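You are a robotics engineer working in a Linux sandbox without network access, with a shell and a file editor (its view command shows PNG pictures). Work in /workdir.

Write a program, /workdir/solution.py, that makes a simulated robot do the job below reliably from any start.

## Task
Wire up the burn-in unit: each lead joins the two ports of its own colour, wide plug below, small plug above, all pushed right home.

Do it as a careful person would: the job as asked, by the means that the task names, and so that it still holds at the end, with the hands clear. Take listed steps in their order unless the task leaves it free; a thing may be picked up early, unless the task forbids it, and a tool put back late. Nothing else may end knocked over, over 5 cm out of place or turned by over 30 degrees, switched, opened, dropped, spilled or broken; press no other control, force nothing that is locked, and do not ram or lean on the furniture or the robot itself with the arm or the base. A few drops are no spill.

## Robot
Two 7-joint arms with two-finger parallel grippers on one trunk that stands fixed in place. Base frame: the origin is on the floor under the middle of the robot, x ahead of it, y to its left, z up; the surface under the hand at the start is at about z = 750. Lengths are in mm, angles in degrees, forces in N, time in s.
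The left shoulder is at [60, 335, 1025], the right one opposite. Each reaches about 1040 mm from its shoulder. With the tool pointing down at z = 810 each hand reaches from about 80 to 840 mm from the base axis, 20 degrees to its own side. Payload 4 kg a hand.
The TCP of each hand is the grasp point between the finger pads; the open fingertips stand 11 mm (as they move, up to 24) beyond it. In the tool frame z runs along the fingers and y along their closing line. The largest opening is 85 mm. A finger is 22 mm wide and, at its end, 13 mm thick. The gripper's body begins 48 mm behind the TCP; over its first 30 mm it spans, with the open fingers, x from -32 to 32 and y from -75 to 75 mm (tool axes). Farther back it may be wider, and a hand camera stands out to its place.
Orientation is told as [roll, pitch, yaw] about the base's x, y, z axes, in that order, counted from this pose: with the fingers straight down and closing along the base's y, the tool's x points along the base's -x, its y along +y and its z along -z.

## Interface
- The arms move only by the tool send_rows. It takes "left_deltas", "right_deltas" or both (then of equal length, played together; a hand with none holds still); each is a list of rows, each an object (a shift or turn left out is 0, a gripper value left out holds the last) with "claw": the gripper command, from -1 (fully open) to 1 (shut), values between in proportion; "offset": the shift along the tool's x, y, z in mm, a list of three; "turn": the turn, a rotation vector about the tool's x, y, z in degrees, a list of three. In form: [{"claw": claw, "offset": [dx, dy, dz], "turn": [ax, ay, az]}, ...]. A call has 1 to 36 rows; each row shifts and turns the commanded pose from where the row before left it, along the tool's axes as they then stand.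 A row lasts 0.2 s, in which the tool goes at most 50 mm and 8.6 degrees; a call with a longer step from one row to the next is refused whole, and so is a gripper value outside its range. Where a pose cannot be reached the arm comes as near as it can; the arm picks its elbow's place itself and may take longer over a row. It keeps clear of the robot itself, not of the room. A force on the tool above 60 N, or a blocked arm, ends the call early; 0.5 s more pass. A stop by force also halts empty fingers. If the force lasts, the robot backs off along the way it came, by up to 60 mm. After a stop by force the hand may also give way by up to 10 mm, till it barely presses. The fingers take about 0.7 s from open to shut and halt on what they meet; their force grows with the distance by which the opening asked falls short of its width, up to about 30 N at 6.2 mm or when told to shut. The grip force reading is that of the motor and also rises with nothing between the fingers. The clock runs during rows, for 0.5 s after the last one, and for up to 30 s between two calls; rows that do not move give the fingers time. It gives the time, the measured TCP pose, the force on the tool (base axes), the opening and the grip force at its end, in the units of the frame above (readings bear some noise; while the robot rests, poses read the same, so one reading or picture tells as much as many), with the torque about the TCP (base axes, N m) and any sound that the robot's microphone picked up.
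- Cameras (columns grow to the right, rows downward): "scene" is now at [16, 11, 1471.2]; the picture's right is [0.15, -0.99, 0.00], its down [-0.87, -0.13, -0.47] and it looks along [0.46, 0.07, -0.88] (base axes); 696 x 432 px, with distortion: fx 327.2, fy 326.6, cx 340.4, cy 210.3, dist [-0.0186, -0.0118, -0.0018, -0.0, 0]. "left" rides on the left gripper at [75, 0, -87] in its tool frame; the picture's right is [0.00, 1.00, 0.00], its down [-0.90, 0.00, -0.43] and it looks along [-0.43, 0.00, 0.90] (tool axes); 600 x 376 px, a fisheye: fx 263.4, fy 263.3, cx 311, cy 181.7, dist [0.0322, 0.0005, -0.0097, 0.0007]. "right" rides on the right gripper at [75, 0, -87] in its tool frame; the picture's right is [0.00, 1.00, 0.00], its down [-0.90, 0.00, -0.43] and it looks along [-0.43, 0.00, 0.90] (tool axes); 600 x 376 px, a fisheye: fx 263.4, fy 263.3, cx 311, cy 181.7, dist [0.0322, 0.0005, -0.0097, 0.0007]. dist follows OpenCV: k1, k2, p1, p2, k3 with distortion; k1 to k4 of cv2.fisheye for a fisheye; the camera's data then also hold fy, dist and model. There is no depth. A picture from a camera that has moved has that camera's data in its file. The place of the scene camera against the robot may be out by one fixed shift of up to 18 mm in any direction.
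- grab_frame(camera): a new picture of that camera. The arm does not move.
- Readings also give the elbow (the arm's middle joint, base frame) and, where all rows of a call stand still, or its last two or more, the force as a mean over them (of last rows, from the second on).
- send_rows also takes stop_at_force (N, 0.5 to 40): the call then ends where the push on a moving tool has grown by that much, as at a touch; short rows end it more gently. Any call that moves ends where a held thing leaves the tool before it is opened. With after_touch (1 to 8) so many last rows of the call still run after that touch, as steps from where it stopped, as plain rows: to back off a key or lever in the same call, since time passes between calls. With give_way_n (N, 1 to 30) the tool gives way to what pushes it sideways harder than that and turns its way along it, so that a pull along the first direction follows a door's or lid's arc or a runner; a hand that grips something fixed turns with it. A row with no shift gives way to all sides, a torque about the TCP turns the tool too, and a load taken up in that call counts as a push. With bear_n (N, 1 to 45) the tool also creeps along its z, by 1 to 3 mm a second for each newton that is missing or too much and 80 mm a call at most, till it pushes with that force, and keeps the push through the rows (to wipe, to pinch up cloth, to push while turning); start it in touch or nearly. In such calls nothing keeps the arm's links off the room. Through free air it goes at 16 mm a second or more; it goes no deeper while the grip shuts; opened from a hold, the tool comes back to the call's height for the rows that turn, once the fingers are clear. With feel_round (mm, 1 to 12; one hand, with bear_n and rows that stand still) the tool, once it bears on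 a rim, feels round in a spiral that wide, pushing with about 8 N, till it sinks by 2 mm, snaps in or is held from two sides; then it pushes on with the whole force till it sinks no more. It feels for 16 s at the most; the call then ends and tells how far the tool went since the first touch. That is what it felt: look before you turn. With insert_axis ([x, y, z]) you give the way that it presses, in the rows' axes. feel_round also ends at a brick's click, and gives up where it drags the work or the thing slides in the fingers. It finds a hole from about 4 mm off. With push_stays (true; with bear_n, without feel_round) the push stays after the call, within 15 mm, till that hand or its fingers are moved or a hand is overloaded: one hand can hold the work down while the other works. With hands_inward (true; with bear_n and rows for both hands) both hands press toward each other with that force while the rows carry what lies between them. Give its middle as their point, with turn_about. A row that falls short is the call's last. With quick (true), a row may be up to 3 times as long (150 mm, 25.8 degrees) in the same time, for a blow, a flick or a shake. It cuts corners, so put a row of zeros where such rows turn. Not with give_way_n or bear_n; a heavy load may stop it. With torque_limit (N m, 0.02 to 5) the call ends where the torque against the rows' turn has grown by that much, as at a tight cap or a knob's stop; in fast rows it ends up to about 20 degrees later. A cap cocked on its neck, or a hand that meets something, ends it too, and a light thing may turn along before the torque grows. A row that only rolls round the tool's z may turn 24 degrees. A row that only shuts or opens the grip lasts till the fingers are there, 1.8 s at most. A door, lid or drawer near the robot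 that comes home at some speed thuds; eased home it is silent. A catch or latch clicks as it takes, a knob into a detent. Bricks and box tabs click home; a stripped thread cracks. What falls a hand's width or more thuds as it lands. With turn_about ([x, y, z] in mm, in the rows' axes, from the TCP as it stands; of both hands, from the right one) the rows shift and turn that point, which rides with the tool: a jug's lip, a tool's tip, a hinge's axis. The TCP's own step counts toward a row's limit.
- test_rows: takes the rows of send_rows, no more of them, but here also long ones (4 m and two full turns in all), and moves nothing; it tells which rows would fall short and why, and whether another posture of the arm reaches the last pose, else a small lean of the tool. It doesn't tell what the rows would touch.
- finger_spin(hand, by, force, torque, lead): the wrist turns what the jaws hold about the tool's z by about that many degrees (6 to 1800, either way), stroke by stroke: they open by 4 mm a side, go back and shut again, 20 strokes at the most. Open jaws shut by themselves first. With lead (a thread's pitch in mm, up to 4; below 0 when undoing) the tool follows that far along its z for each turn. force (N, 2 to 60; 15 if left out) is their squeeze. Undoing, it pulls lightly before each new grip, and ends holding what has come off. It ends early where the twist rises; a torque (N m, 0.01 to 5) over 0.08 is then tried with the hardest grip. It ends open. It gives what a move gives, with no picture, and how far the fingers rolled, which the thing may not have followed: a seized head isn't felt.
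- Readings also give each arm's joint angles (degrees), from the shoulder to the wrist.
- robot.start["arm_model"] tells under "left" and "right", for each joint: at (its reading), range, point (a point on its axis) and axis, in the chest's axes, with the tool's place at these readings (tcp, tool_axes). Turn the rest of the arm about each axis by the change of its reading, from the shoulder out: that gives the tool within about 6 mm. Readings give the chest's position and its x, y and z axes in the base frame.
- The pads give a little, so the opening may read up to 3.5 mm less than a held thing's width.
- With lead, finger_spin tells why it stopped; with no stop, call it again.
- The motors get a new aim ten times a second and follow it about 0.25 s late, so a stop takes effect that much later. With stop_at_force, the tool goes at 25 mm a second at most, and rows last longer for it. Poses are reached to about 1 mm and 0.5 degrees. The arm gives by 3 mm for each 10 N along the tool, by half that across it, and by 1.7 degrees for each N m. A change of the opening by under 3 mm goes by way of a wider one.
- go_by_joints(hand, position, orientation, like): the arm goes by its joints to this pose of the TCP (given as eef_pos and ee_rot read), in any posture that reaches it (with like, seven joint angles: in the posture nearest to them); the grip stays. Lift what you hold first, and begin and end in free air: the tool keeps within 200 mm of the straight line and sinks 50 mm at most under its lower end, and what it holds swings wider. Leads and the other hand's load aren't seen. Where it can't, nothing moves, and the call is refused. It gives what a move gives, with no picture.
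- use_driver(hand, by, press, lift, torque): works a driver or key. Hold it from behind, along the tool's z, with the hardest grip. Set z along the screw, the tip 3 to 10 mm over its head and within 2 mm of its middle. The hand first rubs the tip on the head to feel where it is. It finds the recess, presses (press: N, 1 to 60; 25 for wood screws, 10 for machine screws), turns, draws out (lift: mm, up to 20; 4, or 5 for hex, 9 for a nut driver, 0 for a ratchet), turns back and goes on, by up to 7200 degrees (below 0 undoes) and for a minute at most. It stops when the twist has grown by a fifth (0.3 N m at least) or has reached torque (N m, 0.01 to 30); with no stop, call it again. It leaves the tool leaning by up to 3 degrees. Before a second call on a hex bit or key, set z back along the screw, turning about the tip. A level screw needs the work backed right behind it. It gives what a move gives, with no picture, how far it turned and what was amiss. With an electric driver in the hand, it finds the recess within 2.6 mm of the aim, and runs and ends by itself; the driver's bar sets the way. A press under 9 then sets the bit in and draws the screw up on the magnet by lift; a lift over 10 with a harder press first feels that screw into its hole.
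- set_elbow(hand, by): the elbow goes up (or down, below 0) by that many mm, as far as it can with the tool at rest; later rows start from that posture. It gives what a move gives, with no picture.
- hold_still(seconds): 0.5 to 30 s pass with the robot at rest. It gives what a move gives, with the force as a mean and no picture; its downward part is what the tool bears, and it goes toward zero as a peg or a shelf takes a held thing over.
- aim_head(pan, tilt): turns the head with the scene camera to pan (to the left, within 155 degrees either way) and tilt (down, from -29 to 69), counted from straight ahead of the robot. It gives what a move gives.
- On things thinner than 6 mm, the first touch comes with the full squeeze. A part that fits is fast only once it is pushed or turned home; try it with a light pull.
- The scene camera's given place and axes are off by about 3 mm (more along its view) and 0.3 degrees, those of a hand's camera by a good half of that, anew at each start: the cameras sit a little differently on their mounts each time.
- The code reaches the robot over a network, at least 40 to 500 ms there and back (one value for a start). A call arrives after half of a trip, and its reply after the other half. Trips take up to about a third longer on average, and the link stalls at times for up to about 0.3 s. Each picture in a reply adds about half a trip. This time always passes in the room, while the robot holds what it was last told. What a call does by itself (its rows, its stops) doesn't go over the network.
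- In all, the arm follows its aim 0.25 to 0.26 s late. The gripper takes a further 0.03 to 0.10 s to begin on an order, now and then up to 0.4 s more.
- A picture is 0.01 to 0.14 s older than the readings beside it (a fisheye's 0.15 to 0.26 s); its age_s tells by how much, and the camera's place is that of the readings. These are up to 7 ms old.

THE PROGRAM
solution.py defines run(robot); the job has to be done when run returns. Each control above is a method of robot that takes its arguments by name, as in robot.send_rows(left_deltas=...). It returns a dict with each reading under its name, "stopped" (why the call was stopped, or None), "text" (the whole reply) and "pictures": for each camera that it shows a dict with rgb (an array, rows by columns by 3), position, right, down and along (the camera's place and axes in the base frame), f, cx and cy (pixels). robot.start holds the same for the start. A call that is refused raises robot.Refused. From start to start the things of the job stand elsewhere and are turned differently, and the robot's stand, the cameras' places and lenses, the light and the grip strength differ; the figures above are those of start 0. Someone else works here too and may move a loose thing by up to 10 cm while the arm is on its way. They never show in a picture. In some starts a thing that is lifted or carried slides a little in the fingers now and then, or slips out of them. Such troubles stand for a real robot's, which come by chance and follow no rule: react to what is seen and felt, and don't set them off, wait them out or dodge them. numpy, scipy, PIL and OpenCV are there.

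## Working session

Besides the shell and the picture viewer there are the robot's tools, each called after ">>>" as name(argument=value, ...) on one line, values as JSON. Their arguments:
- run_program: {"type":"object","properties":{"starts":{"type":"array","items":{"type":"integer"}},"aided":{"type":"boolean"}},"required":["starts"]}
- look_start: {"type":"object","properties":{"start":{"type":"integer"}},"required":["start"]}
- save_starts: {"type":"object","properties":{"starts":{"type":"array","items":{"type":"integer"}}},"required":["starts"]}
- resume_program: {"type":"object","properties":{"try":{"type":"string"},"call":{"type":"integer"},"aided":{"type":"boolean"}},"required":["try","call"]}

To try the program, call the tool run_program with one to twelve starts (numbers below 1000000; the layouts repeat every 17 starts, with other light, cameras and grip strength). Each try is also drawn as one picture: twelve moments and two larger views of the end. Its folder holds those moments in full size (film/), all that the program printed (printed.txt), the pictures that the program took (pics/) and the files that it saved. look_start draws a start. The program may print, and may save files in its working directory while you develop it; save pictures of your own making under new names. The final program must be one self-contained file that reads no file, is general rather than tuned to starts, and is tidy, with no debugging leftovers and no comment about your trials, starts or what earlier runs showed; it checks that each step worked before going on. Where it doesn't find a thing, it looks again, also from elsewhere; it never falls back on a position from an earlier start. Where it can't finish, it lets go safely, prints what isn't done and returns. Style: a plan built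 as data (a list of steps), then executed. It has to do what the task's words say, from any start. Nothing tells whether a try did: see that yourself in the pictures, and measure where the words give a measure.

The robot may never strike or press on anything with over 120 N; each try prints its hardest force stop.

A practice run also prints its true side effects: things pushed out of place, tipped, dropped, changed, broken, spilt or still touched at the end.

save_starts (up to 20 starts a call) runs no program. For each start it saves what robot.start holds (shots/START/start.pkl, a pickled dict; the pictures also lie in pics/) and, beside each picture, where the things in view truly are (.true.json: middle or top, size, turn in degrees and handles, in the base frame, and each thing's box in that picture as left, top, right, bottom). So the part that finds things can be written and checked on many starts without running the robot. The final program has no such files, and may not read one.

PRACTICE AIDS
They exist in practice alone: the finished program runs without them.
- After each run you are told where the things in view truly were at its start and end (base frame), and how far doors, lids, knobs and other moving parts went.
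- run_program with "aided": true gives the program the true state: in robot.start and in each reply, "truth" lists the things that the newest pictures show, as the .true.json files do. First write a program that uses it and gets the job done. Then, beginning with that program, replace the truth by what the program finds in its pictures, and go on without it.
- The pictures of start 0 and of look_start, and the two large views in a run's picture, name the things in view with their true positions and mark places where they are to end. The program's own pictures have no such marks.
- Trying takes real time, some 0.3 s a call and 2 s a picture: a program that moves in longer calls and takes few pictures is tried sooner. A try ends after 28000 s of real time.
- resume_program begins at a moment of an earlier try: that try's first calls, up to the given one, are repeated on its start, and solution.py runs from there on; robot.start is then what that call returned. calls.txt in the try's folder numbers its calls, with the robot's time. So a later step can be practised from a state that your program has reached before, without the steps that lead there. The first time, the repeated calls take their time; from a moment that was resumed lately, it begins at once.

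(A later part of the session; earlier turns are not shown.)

```bash
cd /workdir && md5sum solution.py dev/v8/solution.py && wc -l solution.py && diff dev/p6_job.py dev/v8/p6_job.py; ls runs 2>/dev/null | tail -5; ls
```

```text
e211ac0a49a9236f0f9538f4154e6ee3  solution.py
e211ac0a49a9236f0f9538f4154e6ee3  dev/v8/solution.py
1701 solution.py
25,28d24
< def count_near(places, point, within):
<     return sum(np.linalg.norm((point - place)[:2]) < within for place in places)
< 
< 
64d59
<         self.snags = {colour: [] for colour in NAMES}  # where it was gripped when it caught on another
244a240,242
>     def repeats(self, colour, point, within):
>         return sum(np.linalg.norm((point - earlier)[:2]) < within for earlier in self.tried[colour])
> 
250,252c248
<             grip.cost += (0.5 * count_near(self.tried[colour], grip.landing, 6.0)
<                           + 1.7 * count_near(self.snags[colour], grip.position, 45.0)
<                           + 0.3 * (abs(tool_yaw(grip.axes)) > 100.0))
---
>             grip.cost += 0.5 * self.repeats(colour, grip.landing, 6.0) + 0.3 * (abs(tool_yaw(grip.axes)) > 100.0)
275c271
<             lay = Lay(spots[i], headings[i], costs[i] + 0.3 * count_near(self.tried[colour], spots[i], 40.0))
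---
>             lay = Lay(spots[i], headings[i], costs[i] + 0.3 * self.repeats(colour, spots[i], 40.0))
035_start1030
035_start1031
035_start1032
035_start1033
035_start1034
dev
pics
runs
shots
solution.py
start0
v
```

```bash
cd /workdir && cat -n dev/p6_job.py | sed -n 1,330p
```

```text
     1	
     2	
     3	# ---------------------------------------------------------------- the job
     4	
     5	ATTEMPTS, SECOND_PLUG_ATTEMPTS, MISSES, DRAGS, ROUNDS = 14, 7, 2, 3, 3
     6	LOOK_HEIGHT, CARRY_HEIGHT, HANG_HEIGHT = 135.0, 120.0, 410.0
     7	CLOSE_VIEWS = ((45.0, 38.0, LOOK_HEIGHT), (45.0, -38.0, LOOK_HEIGHT), (-15.0, 0.0, LOOK_HEIGHT))
     8	WIDE_VIEWS = ((80.0, 38.0, 185.0), (80.0, -38.0, 185.0), (20.0, 0.0, 185.0))
     9	LOOPS_X, WAITING_X = -140.0, -168.0  # how far out the plugged leads hang, and where the others wait
    10	BRINK_X = -250.0  # a lead with its plugs farther out may slide off the bench
    11	LANES = np.linspace(-305.0, 325.0, 8)
    12	STATIONS = (-335.0, -205.0, -75.0, 55.0, 185.0, 315.0)
    13	VANTAGES = ((-135.0, 0.0, 225.0), (-105.0, 35.0, 200.0))  # from where the bench is looked at, at each station
    14	CHECK_STATIONS = (-210.0, -70.0, 70.0, 210.0)
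    15	HANG_TWIST = 50.0
    16	RELEASE_HEIGHT = TIP_BEYOND_TCP + 2.5
    17	SKIM = 12.0  # fingers raised by this much clear what lies on the table
    18	SNAG, TOUCH, PUSH, PULL = 5.0, 6.0, 22.0, 25.0
    19	
    20	
    21	def other_kind(kind):
    22	    return next(other for other in BODY if other != kind)
    23	
    24	
    25	def count_near(places, point, within):
    26	    return sum(np.linalg.norm((point - place)[:2]) < within for place in places)
    27	
    28	
    29	@dataclass
    30	class Sighting:
    31	    """A plug as a hand has seen it, with what lies around it and the run of its cable."""
    32	    plug: Plug
    33	    chart: Chart
    34	    cable: np.ndarray
    35	
    36	    def grips(self):
    37	        return body_grips(self.chart, self.plug, self.cable) + cable_grips(self.chart, self.plug, self.cable)
    38	
    39	
    40	@dataclass
    41	class Move:
    42	    """A hand, its grip on a lead, and the poses that it then takes the lead through."""
    43	    cost: float
    44	    hand: Hand
    45	    grip: Grip
    46	    route: list
    47	    spot: np.ndarray = None  # where this leaves a plug lying
    48	    ending: str = "put down"  # or "plug in", or "hand across" and then plug in
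    49	
    50	
    51	class Job:
    52	    """What is known of the scene, and the steps that the plan is made of."""
    53	
    54	    def __init__(self, robot):
    55	        self.robot = robot
    56	        self.hands = [Hand(robot, "left"), Hand(robot, "right")]
    57	        self.unit = None
    58	        self.vantage = VANTAGES[0]
    59	        self.views = {}  # the view from each station, as long as nothing has been moved
    60	        self.whereabouts = {}  # about where along the unit each lead's loose plugs lie
    61	        self.row = []  # the colours of the leads from right to left
    62	        self.drags = Counter()
    63	        self.tried = {colour: [] for colour in NAMES}  # where a lead has been gripped and laid
    64	        self.snags = {colour: [] for colour in NAMES}  # where it was gripped when it caught on another
    65	        self.seated = set()
    66	        self.checked = set()
    67	        self.pressed = set()
    68	        self.felt_on_edge = {}  # for plugs that lay otherwise than they looked
    69	        self.misses = Counter()  # how often a plug did not go in from where it lies
    70	
    71	    def hand_over(self, point, hand=None):
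    72	        """Bring a hand high over the point, and the other away: the one on that side, unless another is named."""
    73	        hand = hand or self.hands[int(point[1] < 0)]
    74	        self.other_hand(hand).park()
    75	        if hand.parked or np.linalg.norm((hand.position - point)[:2]) > 330.0 or abs(tool_yaw(hand.axes)) > 60.0:
    76	            hand.travel(at_height(point, 230.0), self.unit.yaw)
    77	        return hand
    78	
    79	    def hand_for(self, *points):
    80	        """The hand that is better placed for the points, for the first of them above all."""
    81	        return max(self.hands, key=lambda hand: ([hand.spans(at_height(point, LOOK_HEIGHT)) for point in points],
    82	                                                 hand.side * np.sum(points, 0)[1]))
    83	
    84	    def other_hand(self, hand):
    85	        return self.hands[hand is self.hands[0]]
    86	
    87	    def look(self, hand, place, offsets):
    88	        """Views from these offsets of a place in the unit's frame."""
    89	        return [hand.look_from(self.unit.point([place[0] + dx, place[1] + dy, z]), tool_pose(self.unit.yaw))
    90	                for dx, dy, z in offsets]
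    91	
    92	    def home(self, colour, kind):
    93	        """The plug as it sits when it is right home."""
    94	        centre = self.unit.port(colour, kind) - (BODY[kind][0] / 2 - 1.0) * self.unit.inward
    95	        return Plug(colour, kind, centre, turn(self.unit.yaw))
    96	
    97	    def loose(self, colour):
    98	        return [kind for kind in BODY if (colour, kind) not in self.seated]
    99	
   100	    # -- getting to know the scene
   101	
   102	    def spot_unit(self):
   103	        for hand in self.hands:
   104	            hand.park()
   105	        for pan, tilt in ((0, 58), (0, 48), (15, 55), (-15, 55)):
   106	            self.robot.aim_head(pan=pan, tilt=tilt)
   107	            self.robot.hold_still(seconds=0.5)
   108	            self.unit = find_unit(View(self.robot.grab_frame(camera="scene")["pictures"]["scene"]))
   109	            if self.unit is not None:
   110	                return True
   111	        return False
   112	
   113	    def survey_unit(self):
   114	        stations = [(-10, 160, 185, 0, -25), (-20, 190, 170, 50, -20), (-20, 110, 170, -50, -20),
   115	                    (-45, 90, 105, 0, -25), (-45, 210, 105, 0, -25), (-70, 140, 110, 0, 0)]
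   116	        albums = [[], []]
   117	        for back in (0.0, 25.0, -15.0):
   118	            for hand, album in zip(self.hands, albums):
   119	                self.hand_over(self.unit.point([-90.0, 170.0 * hand.side, 0.0]), hand)
   120	                album[:0] = [hand.look_from(self.unit.point([x - back, y * hand.side, z]),
   121	                                            tool_pose(self.unit.yaw + yaw * hand.side, pitch)).picture
   122	                             for x, y, z, yaw, pitch in stations]
   123	            rough = [find_unit(View(album[0]), self.unit) or self.unit for album in albums]
   124	            fit = measure_unit(albums, Unit(np.mean([u.origin for u in rough], 0), np.mean([u.yaw for u in rough])))
   125	            if fit is not None:
   126	                self.unit, (self.hands[0].fix, self.hands[1].fix) = fit
   127	                self.unit.slots = read_port_colours([View(picture, hand.fix) for hand, album in zip(self.hands, albums)
   128	                                                     for picture in album], self.unit)
   129	                return True
   130	        return False
   131	
   132	    def view_from(self, station):
   133	        if station not in self.views:
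   134	            hand = self.hand_over(self.unit.point([self.vantage[0], station, 0.0]))
   135	            self.views[station], = self.look(hand, (0.0, station), [self.vantage])
   136	        return self.views[station]
   137	
   138	    def survey(self):
   139	        """The views from all stations along the bench."""
   140	        return [self.view_from(station) for station in (STATIONS if self.hands[0].parked else STATIONS[::-1])]
   141	
   142	    @cached_property
   143	    def floor(self):
   144	        return Floor(self.survey(), self.unit)
   145	
   146	    def forget_sights(self, vantage=VANTAGES[0]):
   147	        self.vantage = vantage
   148	        self.views.clear()
   149	        self.checked.clear()
   150	        vars(self).pop("floor", None)
   151	
   152	    def survey_leads(self):
   153	        """Note where the leads lie, and in which order."""
   154	        self.survey()
   155	        tails = {}
   156	        for colour in NAMES:
   157	            plugs = [plug for station in STATIONS for plug in self.plugs_at(station, colour, 80.0)]
   158	            plug = max(plugs, key=lambda plug: plug.score, default=self.home(colour, "wide"))
   159	            self.whereabouts[colour] = self.unit.local(plug.centre)[1]
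   160	            tails[colour] = self.unit.local(plug.point([-70.0, 0.0, 0.0]))[1]
   161	        self.row = sorted(NAMES, key=tails.get)
   162	
   163	    def order_leads(self):
   164	        """From right to left, but such that few wide plugs have to go in under a cable from the port above."""
   165	        slots, order = self.unit.slots, []
   166	        while len(order) < len(NAMES):
   167	            waiting = [colour for colour in NAMES if colour not in order]
   168	            above = [colour for colour in waiting if order and slots[colour, "small"] == slots[order[-1], "wide"]]
   169	            order.append(max(above or waiting, key=lambda colour: slots[colour, "wide"]))
   170	        return order
   171	
   172	    # -- finding a plug
   173	
   174	    def spot(self, views, colour, xs, ys, heights):
   175	        """Rough poses of loose plugs on the mat, leaving out the unit and the plugs that sit in it."""
   176	        place = grid(np.arange(*xs, 2.0), np.arange(*ys, 2.0), [0.0])[:, :, 0]
   177	        area, view = self.unit.point(place), views[-1]
   178	        x, y, _ = np.moveaxis(place, -1, 0)
   179	        allowed = (x < -6.0) | (np.abs(y) > UNIT_HALF_WIDTH + 16.0)
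   180	        allowed &= (x > AREA_X[0]) & (y > AREA_Y[0] - 8.0) & (y < AREA_Y[1])
   181	        mat = whole_mat(view.sample((view.classes == BARE) | ~view.open_sight, area, 1.0) > 0.5)
   182	        allowed &= cv2.erode(mat.astype(np.uint8), np.ones((5, 5))) > 0
   183	        homes = [self.home(*key).centre for key in self.seated if key[0] == colour]
   184	        for home in homes:
   185	            allowed &= np.linalg.norm(area - home, axis=2) < CABLE_LENGTH + 45.0
   186	        for home in homes * (len(views) == 1):
   187	            allowed &= np.linalg.norm(view.project(area + heights[0] * UP) - view.project(home), axis=2) > 12.0
   188	        return [plug for plug in spot_plugs(views, colour, area, allowed, heights)
   189	                if plug.kind in self.loose(colour) and all(np.linalg.norm(plug.centre - home) > 15.0 for home in homes)]
   190	
   191	    def plugs_at(self, station, colour, reach=130.0):
   192	        """What looks like a plug of the colour from a station, best first."""
   193	        ys = station - reach, station + reach
   194	        return self.spot([self.view_from(station)], colour, (-300.0, AREA_X[1]), ys, [5])
   195	
   196	    def guesses(self, colour, kind=None):
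   197	        """Where a loose plug of the colour may lie: the likely places from station to station, then the others,
   198	        and then all over again as it looks from elsewhere."""
   199	        for vantage in sorted(VANTAGES, key=lambda vantage: vantage != self.vantage):
   200	            if vantage != self.vantage:
   201	                self.forget_sights(vantage)
   202	            doubtful = []
   203	            for station in sorted(STATIONS, key=lambda y: abs(y - self.whereabouts[colour])):
   204	                plugs = self.plugs_at(station, colour)
   205	                likely = [plug for plug in plugs if plug.score > max(0.45, 0.7 * plugs[0].score)]
   206	                doubtful += plugs
   207	                yield from sorted(likely, key=lambda p: p.kind != kind if kind else -p.centre @ self.unit.inward)
   208	            yield from sorted(doubtful, key=lambda plug: -plug.score)[:8]
   209	
   210	    def examine(self, hand, guess, offsets):
   211	        """Three views of a place, and the plugs of the guess's colour that they show there."""
   212	        x, y, _ = self.unit.local(guess.centre)
   213	        middle = guess.point([-85.0, 0.0, 0.0]) if offsets is WIDE_VIEWS else guess.centre
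   214	        views = self.look(hand, self.unit.local(middle), offsets)
   215	        guesses = self.spot(views, guess.colour, (x - 60, x + 60), (y - 70, y + 70), [5, 12, 20, 30, 42])
   216	        plugs = []
   217	        while guesses and len(plugs) < 3:
   218	            first = guesses[0]
   219	            same = [g for g in guesses if np.linalg.norm(g.centre - first.centre) < 16.0]
   220	            guesses = [g for g in guesses if np.linalg.norm(g.centre - first.centre) >= 16.0]
   221	            plugs.append(fit_plug([g for g in same if g.score > first.score - 0.25][:4], views))
   222	        return views, [lay_flat(plug) for plug in plugs if plug is not None and plug.score > 0.4]
   223	
   224	    def find_plug(self, colour, kind=None):
   225	        """A close look at one plug of a lead or, with no kind named, a wider one at its foremost plug."""
   226	        examined = []
   227	        for guess in self.guesses(colour, kind):
   228	            if any(np.linalg.norm(guess.centre - point) < 35.0 for point in examined):
   229	                continue
   230	            examined.append(guess.centre)
   231	            hand = self.hand_for(guess.centre, self.unit.port(colour, kind) if kind else guess.centre)
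   232	            views, plugs = self.examine(self.hand_over(guess.centre, hand), guess, CLOSE_VIEWS if kind else WIDE_VIEWS)
   233	            plugs = sorted((plug for plug in plugs if kind in (None, plug.kind)), key=lambda plug: -plug.score)
   234	            if plugs:
   235	                plug = plugs[0] if kind else max(plugs[:2], key=lambda plug: plug.centre @ self.unit.inward)
   236	                if plug.on_edge != self.felt_on_edge.get(plug.key, plug.on_edge):
   237	                    plug.axes = turn(plug.yaw, plug.pitch, np.sign(plug.roll + 1e-6) * (30.0 if plug.on_edge else 90.0))
   238	                self.whereabouts[colour] = self.unit.local(plug.centre)[1]
   239	                chart = Chart(views, self.unit, plug.point([-40.0, 0.0, 0.0]), 150.0)
   240	                return Sighting(plug, chart, chart.trace(plug, 70.0 if kind else 160.0))
   241	        return None
   242	
   243	    # -- planning a move
   244	
   245	    def usable(self, colour, grips):
   246	        """Of the grips that keep clear of the unit, the cheapest for each place on the lead and turn of the hand."""
   247	        grips = grips + [grip.leaning(angle) for grip in grips for angle in (-24.0, 24.0)
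   248	                         if grip.landing is grip.position and not all(hand.spans(grip.position) for hand in self.hands)]
   249	        for grip in grips:
   250	            grip.cost += (0.5 * count_near(self.tried[colour], grip.landing, 6.0)
   251	                          + 1.7 * count_near(self.snags[colour], grip.position, 45.0)
   252	                          + 0.3 * (abs(tool_yaw(grip.axes)) > 100.0))
   253	        ways = {}
   254	        for grip in sorted(grips, key=lambda grip: grip.cost):
   255	            way = grip.behind, tuple(np.round(grip.axes[:, 0], 1))
   256	            if way not in ways and is_clear(grip, self.unit, self.seated):
   257	                ways[way] = grip
   258	        return list(ways.values())
   259	
   260	    def best_lays(self, hand, colour, kind, anchored=False, lying=None):
   261	        """A few good ways to lay a lead out, so that its plug of this kind can be plugged in from where it rests.
   262	        If that plug is given as it is lying now, the lead is to be drawn out by it."""
   263	        anchor = self.home(colour, other_kind(kind)).point([-20.0, 0.0, 0.0]) if anchored else None
   264	        spots, headings, costs = self.floor.lays(colour, anchor, taut=lying is not None)
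   265	        port = at_height(self.home(colour, kind).centre, CARRY_HEIGHT + 21.0)
   266	        takers = self.hands[::-1] if lying is not None and lying.on_edge else self.hands
   267	        onward = [giver.spans(spots + 21.0 * UP, margin=30.0) & giver.spans(spots + LOOK_HEIGHT * UP, margin=25.0)
   268	                  & taker.spans(port) for giver, taker in zip(self.hands, takers)]
   269	        height = HANG_HEIGHT if lying is None else 21.0
   270	        costs = costs + (1.5 if lying is None else 3.0) * ~np.any(onward, 0) + 0.2 * ~hand.spans(spots + height * UP)
   271	        if lying is not None:
   272	            costs += np.linalg.norm(spots - lying.centre, axis=1) / 400.0
   273	        lays = []
   274	        for i in np.argsort(costs):
   275	            lay = Lay(spots[i], headings[i], costs[i] + 0.3 * count_near(self.tried[colour], spots[i], 40.0))
   276	            if (all(np.linalg.norm(lay.spot - other.spot) > 50.0 for other in lays)
   277	                    and hand.spans(*hand.eased(lay.point(-10.0, height), TOOL_DOWN))):
   278	                lays.append(lay)
   279	            if len(lays) == 4:
   280	                break
   281	        return lays
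   282	
   283	    def plugging_route(self, plug):
   284	        """The poses over and at the port, to see whether a hand gets there."""
   285	        port = self.home(plug.colour, plug.kind).centre + 21.0 * UP
   286	        return [(at_height(port, CARRY_HEIGHT + 21.0), tool_pose(self.unit.yaw)), (port, tool_pose(self.unit.yaw))]
   287	
   288	    def drag_moves(self, sighting, spot):
   289	        """Ways to drag a lead over the table by its cable till the plug lies on the spot, pointing at the unit."""
   290	        plug, moves = sighting.plug, []
   291	        for grip in self.usable(plug.colour, sighting.grips()):
   292	            swing = self.unit.yaw - heading(plug.point([40.0, 0.0, 0.0]) - grip.position)
   293	            height = max(grip.position[2] - TABLE_Z, RELEASE_HEIGHT + SKIM)
   294	            raised, axes = (at_height(grip.position, height), grip.axes), grip.facing(grip.forward + swing)
   295	            goal = at_height(spot + turn(swing) @ (grip.position - plug.centre), height)
   296	            cost = grip.cost + abs(grip.behind - 140.0) / 70.0 + 0.3 * (abs(tool_yaw(axes)) > 100.0)
   297	            moves += [Move(cost, hand, grip, [raised, hand.eased(goal, axes)], spot) for hand in self.hands]
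   298	        return moves
   299	
   300	    def lifting_moves(self, plug, grips):
   301	        """Ways to lift a loose lead clear of the others and lay it out, to plug this end in or to put it down."""
   302	        moves, wide = [], plug.kind == "wide"
   303	        twist = HANG_TWIST if wide else -HANG_TWIST
   304	        along, left, _ = turn(twist) @ [49.0, 10.0 if wide else -10.0, 0.0] - [55.0, 0.0, 0.0]
   305	        for hand, plugging in product(self.hands, (False, True)):
   306	            lays = self.best_lays(hand, plug.colour, other_kind(plug.kind) if plugging else "wide", plugging)
   307	            for grip, lay in product(grips, lays):
   308	                if not plugging or grip.for_plugging and not plug.on_edge and self.misses[plug.key] < MISSES:
   309	                    axes = grip.facing(lay.heading)
   310	                    route = [(at_height(grip.position, HANG_HEIGHT), grip.facing(grip.forward)),
   311	                             (lay.point(along, HANG_HEIGHT, left), grip.facing(lay.heading + twist)),
   312	                             (lay.point(322.0, CARRY_HEIGHT + 21.0), axes)]
   313	                    route += [] if plugging else [(lay.point(370.0, RELEASE_HEIGHT + SKIM), axes)]
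   314	                    cost = grip.cost + 0.7 * lay.cost
   315	                    cost += (0.0 if wide else 1.0) if plugging else 2.0 + max(grip.behind, 0.0) / 150.0
   316	                    route = [hand.eased(*pose) for pose in route]
   317	                    moves.append(Move(cost, hand, grip, route, lay.spot, "plug in" if plugging else "put down"))
   318	        return moves
   319	
   320	    def meeting_point(self, plug):
   321	        """Where the plug's tip is to be when it passes from one hand to the other."""
   322	        x, y, z = self.unit.point([-110.0, self.unit.local(self.unit.port(*plug.key))[1], 150.0])
   323	        return np.array([x, np.clip(y, -200.0, 200.0), z])
   324	
   325	    def plugging_moves(self, plug, grips):
   326	        """Ways to take the loose plug of a half plugged lead straight to its port."""
   327	        moves = []
   328	        for grip, hand in product(grips, self.hands):
   329	            if not grip.for_plugging or self.misses[plug.key] >= MISSES:
   330	                continue
```

```bash
cd /workdir && cat -n dev/p6_job.py | sed -n 330,720p
```

```text
   330	                continue
   331	            lifted = at_height(grip.position, CARRY_HEIGHT + 21.0), grip.axes
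   332	            if not plug.on_edge:
   333	                moves.append(Move(grip.cost, hand, grip, [lifted], None, "plug in"))
   334	            elif all(self.other_hand(hand).spans(*pose) for pose in self.plugging_route(plug)):
   335	                hold = Hold(plug, grip, grip.position, grip.axes)
   336	                offer = hold.pose(self.meeting_point(plug), 0.0, -45.0 * hand.side)
   337	                moves.append(Move(grip.cost, hand, grip, [lifted, offer], None, "hand across"))
   338	        return moves
   339	
   340	    def stretching_moves(self, plug, grips):
   341	        """Ways to draw a half plugged lead out straight, so that its loose plug comes to lie in the clear."""
   342	        moves = []
   343	        for hand in self.hands:
   344	            for grip, lay in product(grips, self.best_lays(hand, plug.colour, plug.kind, True, plug)):
   345	                axes, far = grip.facing(lay.heading + 180.0), np.linalg.norm(lay.spot - plug.centre) > 120.0
   346	                height = grip.position[2] - TABLE_Z + (90.0 if far else 25.0)
   347	                route = [(at_height(grip.position, height), grip.axes), (lay.point(grip.behind + 20.0, height), axes),
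   348	                         (lay.point(grip.behind, RELEASE_HEIGHT + SKIM), axes)]
   349	                cost = grip.cost + 0.7 * lay.cost + max(grip.behind, 0.0) / 100.0
   350	                moves.append(Move(cost, hand, grip, [hand.eased(*pose) for pose in route], lay.spot))
   351	        return moves
   352	
   353	    def choose(self, plug, moves, most=np.inf):
   354	        """The cheapest move that its hand can make; that hand is then over the plug."""
   355	        tests = 0
   356	        for move in sorted(moves, key=lambda move: move.cost + 0.15 * move.hand.parked):
   357	            hand, grip = move.hand, move.grip
   358	            poses = [(at_height(grip.landing, LOOK_HEIGHT), grip.axes), (grip.position, grip.axes), *move.route]
   359	            if move.ending == "plug in":
   360	                poses += self.plugging_route(plug)
   361	            elif move.ending == "put down":
   362	                poses.append(hand.eased(at_height(poses[-1][0], LOOK_HEIGHT), poses[-1][1]))
   363	            if move.cost < most and tests < 25 and all(hand.spans(*pose) for pose in poses):
   364	                tests += 1
   365	                if self.hand_over(grip.landing, hand).can_reach(*poses):
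   366	                    return move
   367	        return None
   368	
   369	    # -- handling a lead
   370	
   371	    def take_hold(self, plug, move):
   372	        """Come down on the grip and shut the fingers; None, with the hand empty and clear, if it did not take."""
   373	        hand, grip = self.hand_over(move.grip.landing, move.hand), move.grip
   374	        self.tried[plug.colour].append(grip.landing)
   375	        self.forget_sights()
   376	        hover = grip.landing + SKIM * UP
   377	        above = at_height(hover, max(LOOK_HEIGHT, hover[2] - TABLE_Z + 40.0))
   378	        hand.move((above, grip.axes), opening=grip.opening, rest=2)
   379	        if self.seated:
   380	            hand.move((hover, grip.axes), step=5.0, stop_at_force=TOUCH)
   381	        else:
   382	            hand.move((hover + 10.0 * UP, grip.axes), step=20.0)
   383	        if not hand.stopped:
   384	            hand.settle(hover, grip.axes)
   385	            hand.move((grip.landing, grip.axes), step=3.0, stop_at_force=TOUCH)
   386	        if np.linalg.norm(hand.position - grip.landing) < 3.5:
   387	            hand.move((grip.position, grip.axes), step=4.0, stop_at_force=SNAG)
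   388	        if np.linalg.norm(hand.position - grip.position) < 3.5:
   389	            hand.set_opening(0.0)
   390	            if 0.5 < hand.width < BODY[plug.kind][1] + 5.0:
   391	                return Hold(plug, grip, hand.position, hand.axes)
   392	        self.let_go(hand, grip.opening)
   393	        return None
   394	
   395	    def carry(self, hand, *poses):
   396	        """Move what the hand holds; once there are plugged leads, stop where it snags on one."""
   397	        if self.seated:
   398	            return hand.move(*poses, step=5.0, stop_at_force=SNAG)
   399	        return hand.move(*poses, step=12.0)
   400	
   401	    def let_go(self, hand, opening):
   402	        hand.set_opening(opening)
   403	        hand.shift(-25.0 * hand.axes[:, 2], step=12.0)
   404	        hand.rise(TABLE_Z + LOOK_HEIGHT, step=20.0)
   405	
   406	    def put_down(self, hand):
   407	        """Lower what the hand holds till it is on the table or on something, and let go."""
   408	        position, axes = hand.aim
   409	        opening = hand.width + 11.0
   410	        if hand.width > 0.4:
   411	            height = np.abs(axes[2]) @ [FINGER_LENGTH / 2, opening / 2 + FINGER_THICKNESS, TIP_BEYOND_TCP] + 2.5
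   412	            hand.move((at_height(position, height), axes), step=4.0, stop_at_force=TOUCH)
   413	        self.let_go(hand, opening)
   414	
   415	    def put_back(self, hand, hold):
   416	        """Take what the hand still holds back to where it lay, but not right before the unit."""
   417	        x, y, _ = self.unit.local(hold.position)
   418	        place = self.unit.point([min(x, -75.0), y, min(hand.position[2] - TABLE_Z, CARRY_HEIGHT)])
   419	        if hand.width > 0.4:
   420	            self.carry(hand, (place, hold.axes))
   421	        self.put_down(hand)
   422	
   423	    def side_step(self, colour, kind):
   424	        """The way round a cable that hangs from the port above."""
   425	        slot = self.unit.slots[colour, kind]
   426	        taken = [self.unit.slots[key] for key in self.seated if key[1] == "small"]
   427	        if kind == "small" or slot not in taken:
   428	            return np.zeros(3)
   429	        side = max((1, -1), key=lambda side: (slot - side not in taken, side * PORT_Y[slot]))
   430	        return 35.0 * side * turn(self.unit.yaw)[:, 1]
   431	
   432	    def push_home(self, hand, hold, roll):
   433	        """Carry the plug over the other leads to its port and push it in; else take it back out."""
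   434	        inward = self.unit.inward
   435	        mouth, axes = hold.pose(self.unit.port(*hold.plug.key), self.unit.yaw, roll)
   436	        entry = mouth - 14.0 * inward + self.side_step(*hold.plug.key)
   437	        height = CARRY_HEIGHT + hold.tip[2]
   438	        if not (hold.across(hand.width) and self.carry(hand, (at_height(entry, height), axes))):
   439	            return False
   440	        hand.sounds = ""
   441	        way_in = (entry, axes), (mouth - 6.0 * inward, axes)
   442	        if any(hold.across(hand.width) and self.carry(hand, *way_in) for _ in range(2)):
   443	            hand.settle(mouth - 6.0 * inward, axes)
   444	            if hold.across(hand.width):
   445	                hand.move((mouth + 34.0 * inward, axes), step=2.0, stop_at_force=TOUCH if roll else PUSH)
   446	            if "snap" not in hand.sounds and hold.across(hand.width):
   447	                hand.send([{}, {}], bear_n=PUSH, feel_round=5.0, insert_axis=(inward @ hand.axes).tolist())
   448	            if "snap" in hand.sounds:
   449	                return True
   450	            hand.shift(-20.0 * inward, step=5.0)
   451	        self.carry(hand, (at_height(hand.position, height), axes))
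   452	        return False
   453	
   454	    def plug_in(self, hand, hold):
   455	        key = hold.plug.key
   456	        if any(self.push_home(hand, hold, roll) for roll in hold.rolls(hand.width)):
   457	            self.let_go(hand, BODY[hold.plug.kind][1] + 10.0)
   458	            self.seated.add(key)
   459	            self.pressed.discard(key)
   460	        else:
   461	            self.misses[key] += 1
   462	            self.put_back(hand, hold)
   463	
   464	    def hand_across(self, giver, hold):
   465	        """Let the other hand take, across its width, a plug that is held out by its flat faces, and plug it in."""
   466	        taker, meeting = self.other_hand(giver), self.meeting_point(hold.plug)
   467	        flat = Plug(*hold.plug.key, hold.plug.centre, turn(hold.plug.yaw))
   468	        position, axes = flat.point([-12.0, 0.0, 16.0]), tool_pose(flat.yaw)
   469	        grip = Grip(position, position, axes, BODY[flat.kind][1] + 14.0, 12.0, flat.yaw, 0.0)
   470	        taken = Hold(flat, grip, position, axes)
   471	        position, axes = taken.pose(meeting, 0.0, -45.0 * taker.side)
   472	        near = position - 60.0 * axes[:, 2], axes
   473	        giver.settle(*hold.pose(meeting, 0.0, -45.0 * giver.side))
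   474	        taker.travel(meeting + [0.0, 260.0 * taker.side, 110.0])
   475	        taker.move(near, step=20.0, opening=grip.opening)
   476	        taker.settle(*near)
   477	        if hold.edgewise(giver.width) and taker.move((position, axes), step=4.0, stop_at_force=SNAG):
   478	            taker.set_opening(0.0)
   479	        keeper, leaver = (taker, giver) if taken.across(taker.width) else (giver, taker)
   480	        leaver.set_opening(grip.opening)
   481	        leaver.shift(-90.0 * leaver.axes[:, 2], step=12.0)
   482	        leaver.park()
   483	        if keeper is taker:
   484	            self.plug_in(taker, taken)
   485	        else:
   486	            self.misses[flat.key] += 1
   487	            self.put_back(giver, hold)
   488	
   489	    def follow(self, hold, move):
   490	        """Take the lead along the route, and at its end put it down or see the plug into its port."""
   491	        hand, plug = move.hand, hold.plug
   492	        edgewise, across = hold.edgewise(hand.width), hold.across(hand.width)
   493	        if not {"put down": True, "plug in": across, "hand across": edgewise}[move.ending]:
   494	            self.misses[plug.key] += plug.key in self.felt_on_edge or not (edgewise or across)
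   495	            if edgewise or across:
   496	                self.felt_on_edge[plug.key] = edgewise
   497	            return self.put_down(hand)
   498	        forward = turn(hold.grip.forward)[:, 0]
   499	        if not self.carry(hand, (hand.position - 10.0 * forward + 4.0 * UP, hand.axes), *move.route):
   500	            return self.put_back(hand, hold)
   501	        if move.spot is not None:
   502	            for key in product([plug.colour], BODY):
   503	                self.felt_on_edge.pop(key, None)
   504	                self.misses[key] *= key == plug.key and move.ending == "plug in"
   505	            self.tried[plug.colour].append(move.spot)
   506	            self.whereabouts[plug.colour] = self.unit.local(move.spot)[1]
   507	        if move.ending == "put down":
   508	            self.put_down(hand)
   509	        elif move.ending == "hand across":
   510	            self.hand_across(hand, hold)
   511	        else:
   512	            self.plug_in(hand, hold)
   513	
   514	    def make(self, plug, move):
   515	        hold = self.take_hold(plug, move)
   516	        if hold is not None:
   517	            self.follow(hold, move)
   518	
   519	    def plug_first(self, colour):
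   520	        """Lift a loose lead clear of the others and plug one end in, or at least lay it out afresh."""
   521	        self.survey()
   522	        choices = []
   523	        for kind in BODY:
   524	            sighting = self.find_plug(colour, kind)
   525	            if sighting is not None:
   526	                plug, grips = sighting.plug, self.usable(colour, sighting.grips())
   527	                move = self.choose(plug, self.lifting_moves(plug, grips))
   528	                choices += [(plug, move)] * (move is not None)
   529	            if choices and choices[0][1].cost < 1.5:
   530	                break
   531	        if choices:
   532	            self.make(*min(choices, key=lambda choice: choice[1].cost))
   533	        return bool(choices)
   534	
   535	    def shake_out(self, colour):
   536	        """Lift a loose lead by its cable and lay it out afresh: its plugs are hidden, or one lies on the other."""
   537	        for heap in self.floor.heaps(colour)[:4]:
   538	            views = self.look(self.hand_over(heap, self.hand_for(heap)), self.unit.local(heap), WIDE_VIEWS)
   539	            chart = Chart(views, self.unit, heap, 150.0)
   540	            stand_ins = [Plug(colour, "wide", heap, turn(yaw)) for yaw in range(0, 360, 20)]
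   541	            runs = sorted(((plug, chart.trace(plug, 100.0)) for plug in stand_ins),
   542	                          key=lambda run: -chart.likeness(colour, run[1]))[:4]
   543	            grips = [grip for plug, cable in runs if chart.likeness(colour, cable) > 0.25 * len(cable)
   544	                     for grip in cable_grips(chart, plug, cable)]
   545	            move = self.choose(runs[0][0], self.lifting_moves(runs[0][0], self.usable(colour, grips)))
   546	            if move is not None:
   547	                self.make(runs[0][0], move)
   548	                return True
   549	        return False
   550	
   551	    def plug_second(self, colour, kind):
   552	        """Plug in the other end of a half plugged lead, or at least take it to a better place."""
   553	        sighting = self.find_plug(colour, kind)
   554	        if sighting is None:
   555	            return False
   556	        plug, grips = sighting.plug, self.usable(colour, sighting.grips())
   557	        move = (self.choose(plug, self.plugging_moves(plug, grips), 1.7)
   558	                or self.choose(plug, self.stretching_moves(plug, grips), 4.0))
   559	        if move is not None:
   560	            self.make(plug, move)
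   561	        return move is not None
   562	
   563	    def seated_grip(self, home, out=0.0):
   564	        """The grip on a plug that sits in its port, standing out by so much."""
   565	        position = home.point([-8.0 - out, 0.0, 0.0]) + (TIP_BEYOND_TCP - 4.0) * UP
   566	        opening = BODY[home.kind][1] + 14.0
   567	        return Grip(position, position, tool_pose(self.unit.yaw), opening, 8.0, self.unit.yaw, 0.0)
   568	
   569	    def grip_seated(self, hand, home, grip):
   570	        self.forget_sights()
   571	        position, axes = grip.position, grip.axes
   572	        hand.move((at_height(position, 165.0), axes), opening=grip.opening, rest=2)
   573	        if hand.move((position + SKIM * UP, axes), step=5.0, stop_at_force=TOUCH):
   574	            hand.settle(position + SKIM * UP, axes)
   575	            if hand.move((position, axes), step=3.0, stop_at_force=TOUCH):
   576	                hand.set_opening(0.0)
   577	                return Hold(home, grip, position, axes)
   578	        self.let_go(hand, grip.opening)
   579	        return None
   580	
   581	    def unplug(self, colour, kind, plug_back):
   582	        """Pull out the one plug of a lead that is in, to draw the other from where it lies and lay it anew."""
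   583	        home = self.home(colour, kind)
   584	        drawn, aside = self.seated_grip(home, 22.0), self.seated_grip(home, 22.0)
   585	        aside.position += self.side_step(colour, kind)
   586	        aside.for_plugging = plug_back
   587	        move = self.choose(home, self.lifting_moves(home, [aside]))
   588	        hold = move and self.grip_seated(move.hand, home, self.seated_grip(home))
   589	        if not hold:
   590	            return False
   591	        self.seated.discard((colour, kind))
   592	        move.hand.move((drawn.position, drawn.axes), step=3.0, stop_at_force=PULL)
   593	        self.carry(move.hand, (aside.position, aside.axes))
   594	        self.follow(hold, move)
   595	        return True
   596	
   597	    # -- the steps of the plan
   598	
   599	    def room_to_drag(self, plug):
   600	        """How far back a lead may be dragged before a neighbour that it takes along is at the brink."""
   601	        y = self.unit.local(plug.point([-70.0, 0.0, 0.0]))[1]
   602	        station = min(STATIONS, key=lambda station: abs(station - y))
   603	        places = [self.unit.local(other.centre) for colour in NAMES if colour != plug.colour and self.loose(colour)
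   604	                  for other in self.plugs_at(station, colour, 190.0)[:3] if other.score > 0.5]
   605	        return min((x - BRINK_X for x, other_y, _ in places if abs(other_y - y) < 100.0), default=np.inf)
   606	
   607	    def draw_back(self, colour):
   608	        """Drag a lead by its cable into its lane, out of the way of where the plugged leads will hang."""
   609	        if len(self.loose(colour)) < 2 or self.drags[colour] >= DRAGS:
   610	            return
   611	        lane, guess = LANES[self.row.index(colour)], next(self.guesses(colour), None)
   612	        if guess is None:
   613	            return
   614	        x, y, _ = self.unit.local(guess.centre)
   615	        if x < LOOPS_X and (self.drags[colour] or self.seated or abs(y - lane) < 35.0):
   616	            return
   617	        goal_x = max(WAITING_X, x - self.room_to_drag(guess))
   618	        if goal_x > max(x - 25.0, WAITING_X):
   619	            return
   620	        self.drags[colour] += 1
   621	        sighting = self.find_plug(colour)
   622	        if sighting is not None:
   623	            spot = self.unit.point([goal_x, lane + (20.0 if sighting.plug.kind == "wide" else -20.0), 0.0])
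   624	            move = self.choose(sighting.plug, self.drag_moves(sighting, spot))
   625	            if move is not None:
   626	                self.make(sighting.plug, move)
   627	
   628	    def connect(self, colour):
   629	        """Plug both ends of a lead in; where the second end will not come right, begin anew."""
   630	        tries = restarts = 0
   631	        for _ in range(ATTEMPTS):
   632	            loose = self.loose(colour)
   633	            if len(loose) == 2 and (self.plug_first(colour) or self.shake_out(colour)):
   634	                tries = 0
   635	            elif len(loose) == 1 and tries < SECOND_PLUG_ATTEMPTS and self.plug_second(colour, loose[0]):
   636	                tries += 1
   637	            elif len(loose) == 1 and self.unplug(colour, other_kind(loose[0]), plug_back=restarts == 0):
   638	                tries, restarts = 0, restarts + 1
   639	                if restarts > 1:
   640	                    self.shake_out(colour)
   641	            else:
   642	                return
   643	
   644	    def press_again(self, hand, home, out):
   645	        """Push home a plug that stands out by so much; where none was seen, feel for one. False if there is none."""
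   646	        seen = np.isfinite(out)
   647	        hold = self.grip_seated(hand, home, self.seated_grip(home, out if seen else 0.0))
   648	        felt = hold is not None and hold.across(hand.width)
   649	        if felt:
   650	            hand.shift(22.0 * self.unit.inward, step=2.0, stop_at_force=PUSH)
   651	            self.pressed.add(home.key)
   652	        if hold is not None:
   653	            self.let_go(hand, hold.grip.opening)
   654	        hand.rise(TABLE_Z + 165.0, step=20.0)
   655	        return felt or seen and hold is None
   656	
   657	    def check_ports(self, station):
   658	        """Look from above at the ports near a station: press home what stands out, and note what is missing."""
   659	        keys = [key for key, slot in self.unit.slots.items() if abs(PORT_Y[slot] - station) < 70.0]
   660	        if self.checked.issuperset(self.seated.intersection(keys)):
   661	            return
   662	        hand = self.hand_over(self.unit.point([-60.0, station, 0.0]))
   663	        for last in (False, False, True):
   664	            hand.rise(TABLE_Z + 160.0)
   665	            views = self.look(hand, (65.0, station), [(0.0, -35.0, 160.0), (0.0, 35.0, 160.0)])
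   666	            seats = {key: measure_seat(views, self.home(*key)) for key in keys}
   667	            self.checked.update(key for key in keys if seats[key] <= (2.6 if key in self.pressed else 1.4))
   668	            self.seated.update(key for key in keys if np.isfinite(seats[key]))
   669	            doubtful = [key for key in keys if key in self.seated and key not in self.checked]
   670	            if last or not doubtful:
   671	                return
   672	            self.seated -= {key for key in doubtful if not self.press_again(hand, self.home(*key), seats[key])}
   673	
   674	    def clear_hands(self):
   675	        """Put down whatever is still held, and take both hands away."""
   676	        for hand in self.hands:
   677	            if hand.shut:
   678	                self.put_down(hand)
   679	            hand.park()
   680	
   681	
   682	def build_plan(job):
   683	    """The steps, each a method of the job with its arguments; a step with nothing left to do does nothing."""
   684	    outside_in = job.row[:4] + job.row[:3:-1]
   685	    order = job.order_leads()
   686	    plan = [(job.draw_back, colour) for colour in outside_in]
   687	    for i, colour in enumerate(order):
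   688	        plan += [(job.survey,)] + [(job.draw_back, later) for later in order[i + 1:]] + [(job.connect, colour)]
   689	    checking = [(job.check_ports, station) for station in CHECK_STATIONS]
   690	    return plan + checking + (ROUNDS - 1) * ([(job.connect, colour) for colour in order] + checking) + checking
   691	
   692	
   693	def run(robot):
   694	    job = Job(robot)
   695	    if not (job.spot_unit() and job.survey_unit()):
   696	        job.clear_hands()
   697	        print("Not done: the unit was not found, so no lead is plugged in.")
   698	        return
   699	    job.survey_leads()
   700	    for action, *arguments in build_plan(job):
   701	        try:
   702	            action(*arguments)
   703	        except (robot.Refused, ValueError) as trouble:
   704	            print("Broken off:", action.__name__, *arguments, "-", trouble)
   705	            job.clear_hands()
   706	    job.clear_hands()
   707	    missing = [f"{colour} {kind}" for colour in NAMES for kind in BODY if (colour, kind) not in job.checked]
   708	    print("Not done: these plugs are not right home: " + ", ".join(missing) if missing else "All leads are plugged in.")
```

```bash
cd /workdir && cat -n dev/p5_hand.py
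```

```text
     1	
     2	
     3	# ---------------------------------------------------------------- the hands
     4	
     5	POSTURE = [-35.0, 42.0, -70.0, 105.0, -135.0, -65.0, -60.0]  # elbow out, the wrist free to turn either way
     6	SHOULDER = np.array([60.0, 335.0, 1025.0])
     7	WRIST_BEHIND_TCP = 310.0
     8	SPAN = (242.0, 722.0)  # how near to its shoulder a wrist gets, and how far from it
     9	TRAVEL_Z = TABLE_Z + 230.0
    10	WIDE_OPEN = 85.0
    11	
    12	
    13	class Hand:
    14	    """One arm with its gripper and camera."""
    15	
    16	    def __init__(self, robot, name):
    17	        self.robot, self.name = robot, name
    18	        self.side = 1.0 if name == "left" else -1.0
    19	        self.shoulder = SHOULDER * [1.0, self.side, 1.0]
    20	        self.berth = np.array([340.0, 490.0 * self.side, TRAVEL_Z + 60.0])
    21	        self.fix = np.zeros(6)
    22	        self.sounds = ""
    23	        self.shut = False
    24	        self.note(robot.start)
    25	
    26	    def note(self, reply, target=None):
    27	        """Take in a reply, and keep track of the pose that the arm is being told to hold."""
    28	        self.stopped = reply["stopped"]
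    29	        self.position = np.array(reply[self.name + "_eef_pos"], float)
    30	        self.axes = tool_pose(*reply[self.name + "_ee_rot"][::-1])
    31	        self.width = reply[self.name + "_width"]
    32	        self.force = np.array(reply.get(self.name + "_mean force", reply[self.name + "_force"]), float)
    33	        self.sounds += " ".join(line for line in reply["text"].splitlines() if line.startswith("heard"))
    34	        self.aim = self.position, self.axes
    35	        if target is not None and not self.stopped:
    36	            miss = self.position - target[0]
    37	            twist = Rotation.from_matrix(self.axes @ target[1].T).as_rotvec()
    38	            if np.linalg.norm(self.force) > 3.5:
    39	                self.aim = target
    40	            elif np.linalg.norm(miss) < 8.0 and np.linalg.norm(twist) < 0.05:
    41	                self.aim = target[0] + 0.5 * miss, Rotation.from_rotvec(0.5 * twist).as_matrix() @ target[1]
    42	
    43	    def yaw_of(self, axes):
    44	        """The tool's yaw, counted within the range that this wrist turns through."""
    45	        return wrap(tool_yaw(axes) + 30.0 * self.side) - 30.0 * self.side
    46	
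    47	    def spans(self, position, axes=TOOL_DOWN, margin=0.0):
    48	        """Whether the pose, or each of many positions, is at a distance that the arm can take up."""
    49	        distance = np.linalg.norm(position - WRIST_BEHIND_TCP * axes[:, 2] - self.shoulder, axis=-1)
    50	        return (distance > SPAN[0] + margin) & (distance < SPAN[1] - margin)
    51	
    52	    def eased(self, position, axes):
    53	        """The pose, leaning to or from the shoulder just enough for the arm to span it."""
    54	        hinge = turn(heading(position - self.shoulder))[:, 1]
    55	        for lean in (0.0, 8.0, -8.0, 16.0, -16.0, 24.0, -24.0, 32.0, -32.0):
    56	            leaning = Rotation.from_rotvec(lean * hinge, degrees=True).as_matrix() @ axes
    57	            if self.spans(position, leaning):
    58	                return position, leaning
    59	        return position, axes
    60	
    61	    def rows(self, poses, step, swing=8.0):
    62	        """The rows that lead through the poses; the wrist never turns past pointing backward."""
    63	        rows, (position, axes) = [], self.aim
    64	        for to_position, to_axes in poses:
    65	            shift = to_position - position
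    66	            twist = Rotation.from_matrix(axes.T @ to_axes).as_rotvec(degrees=True)
    67	            if abs(self.yaw_of(to_axes) - self.yaw_of(axes)) > 180.0:
    68	                twist *= 1.0 - 360.0 / np.linalg.norm(twist)
    69	            count = int(np.ceil(max(1, np.linalg.norm(shift) / step, np.linalg.norm(twist) / swing)))
    70	            for i in range(count):
    71	                now = axes @ Rotation.from_rotvec(twist * i / count, degrees=True).as_matrix()
    72	                rows.append({"offset": (shift @ now / count).tolist(), "turn": (twist / count).tolist()})
    73	            position, axes = to_position, to_axes
    74	        return rows
    75	
    76	    def send(self, rows, target=None, **options):
    77	        for first in range(0, len(rows), 36):
    78	            reply = self.robot.send_rows(**{self.name + "_deltas": rows[first:first + 36]}, **options)
    79	            self.note(reply, target if first + 36 >= len(rows) else None)
    80	            if self.stopped:
    81	                return False
    82	        return True
    83	
    84	    def move(self, *poses, step=40.0, opening=None, rest=0, **options):
    85	        """Go through the poses, each (position, axes); False if the move was stopped."""
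    86	        rows = self.rows(poses, step) + [{} for _ in range(rest)]
    87	        if opening is not None:
    88	            rows[0]["claw"] = 1.0 - opening / 42.5
    89	        return self.send(rows, poses[-1], **options)
    90	
    91	    def settle(self, position, axes):
    92	        """Come to rest closely on a pose that the hand has about reached."""
    93	        for _ in range(3):
    94	            if np.linalg.norm(self.position - position) < 0.9:
    95	                break
    96	            self.move((position, axes))
    97	
    98	    def shift(self, offset, **options):
    99	        return self.move((self.aim[0] + offset, self.aim[1]), **options)
   100	
   101	    def rise(self, z, **options):
   102	        return self.aim[0][2] >= z or self.shift((z - self.aim[0][2]) * UP, **options)
   103	
   104	    def can_reach(self, *poses):
   105	        rows = self.rows(poses, 1000.0, 90.0)
   106	        return "every row is in reach" in self.robot.test_rows(**{self.name + "_deltas": rows})["text"]
   107	
   108	    def travel(self, position, yaw=0.0):
   109	        """Go high over the table to the position, in a posture with the elbow out."""
   110	        self.rise(TRAVEL_Z - 20.0)
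   111	        try:
   112	            self.note(self.robot.go_by_joints(hand=self.name, position=[float(v) for v in position],
   113	                                              orientation=[0.0, 0.0, float(yaw)], like=POSTURE))
   114	        except self.robot.Refused:
   115	            self.move((position, tool_pose(yaw)))
   116	
   117	    @property
   118	    def parked(self):
   119	        return np.linalg.norm(self.position - self.berth) < 20.0
   120	
   121	    def park(self):
   122	        if not self.parked:
   123	            self.travel(self.berth)
   124	
   125	    def set_opening(self, opening):
   126	        self.shut = opening == 0.0
   127	        self.send([{"claw": 1.0 - opening / 42.5}], self.aim)
   128	
   129	    def look(self):
   130	        return View(self.robot.grab_frame(camera=self.name)["pictures"][self.name], self.fix)
   131	
   132	    def look_from(self, position, axes):
   133	        self.move((position, axes), opening=WIDE_OPEN, rest=2)
   134	        return self.look()
```

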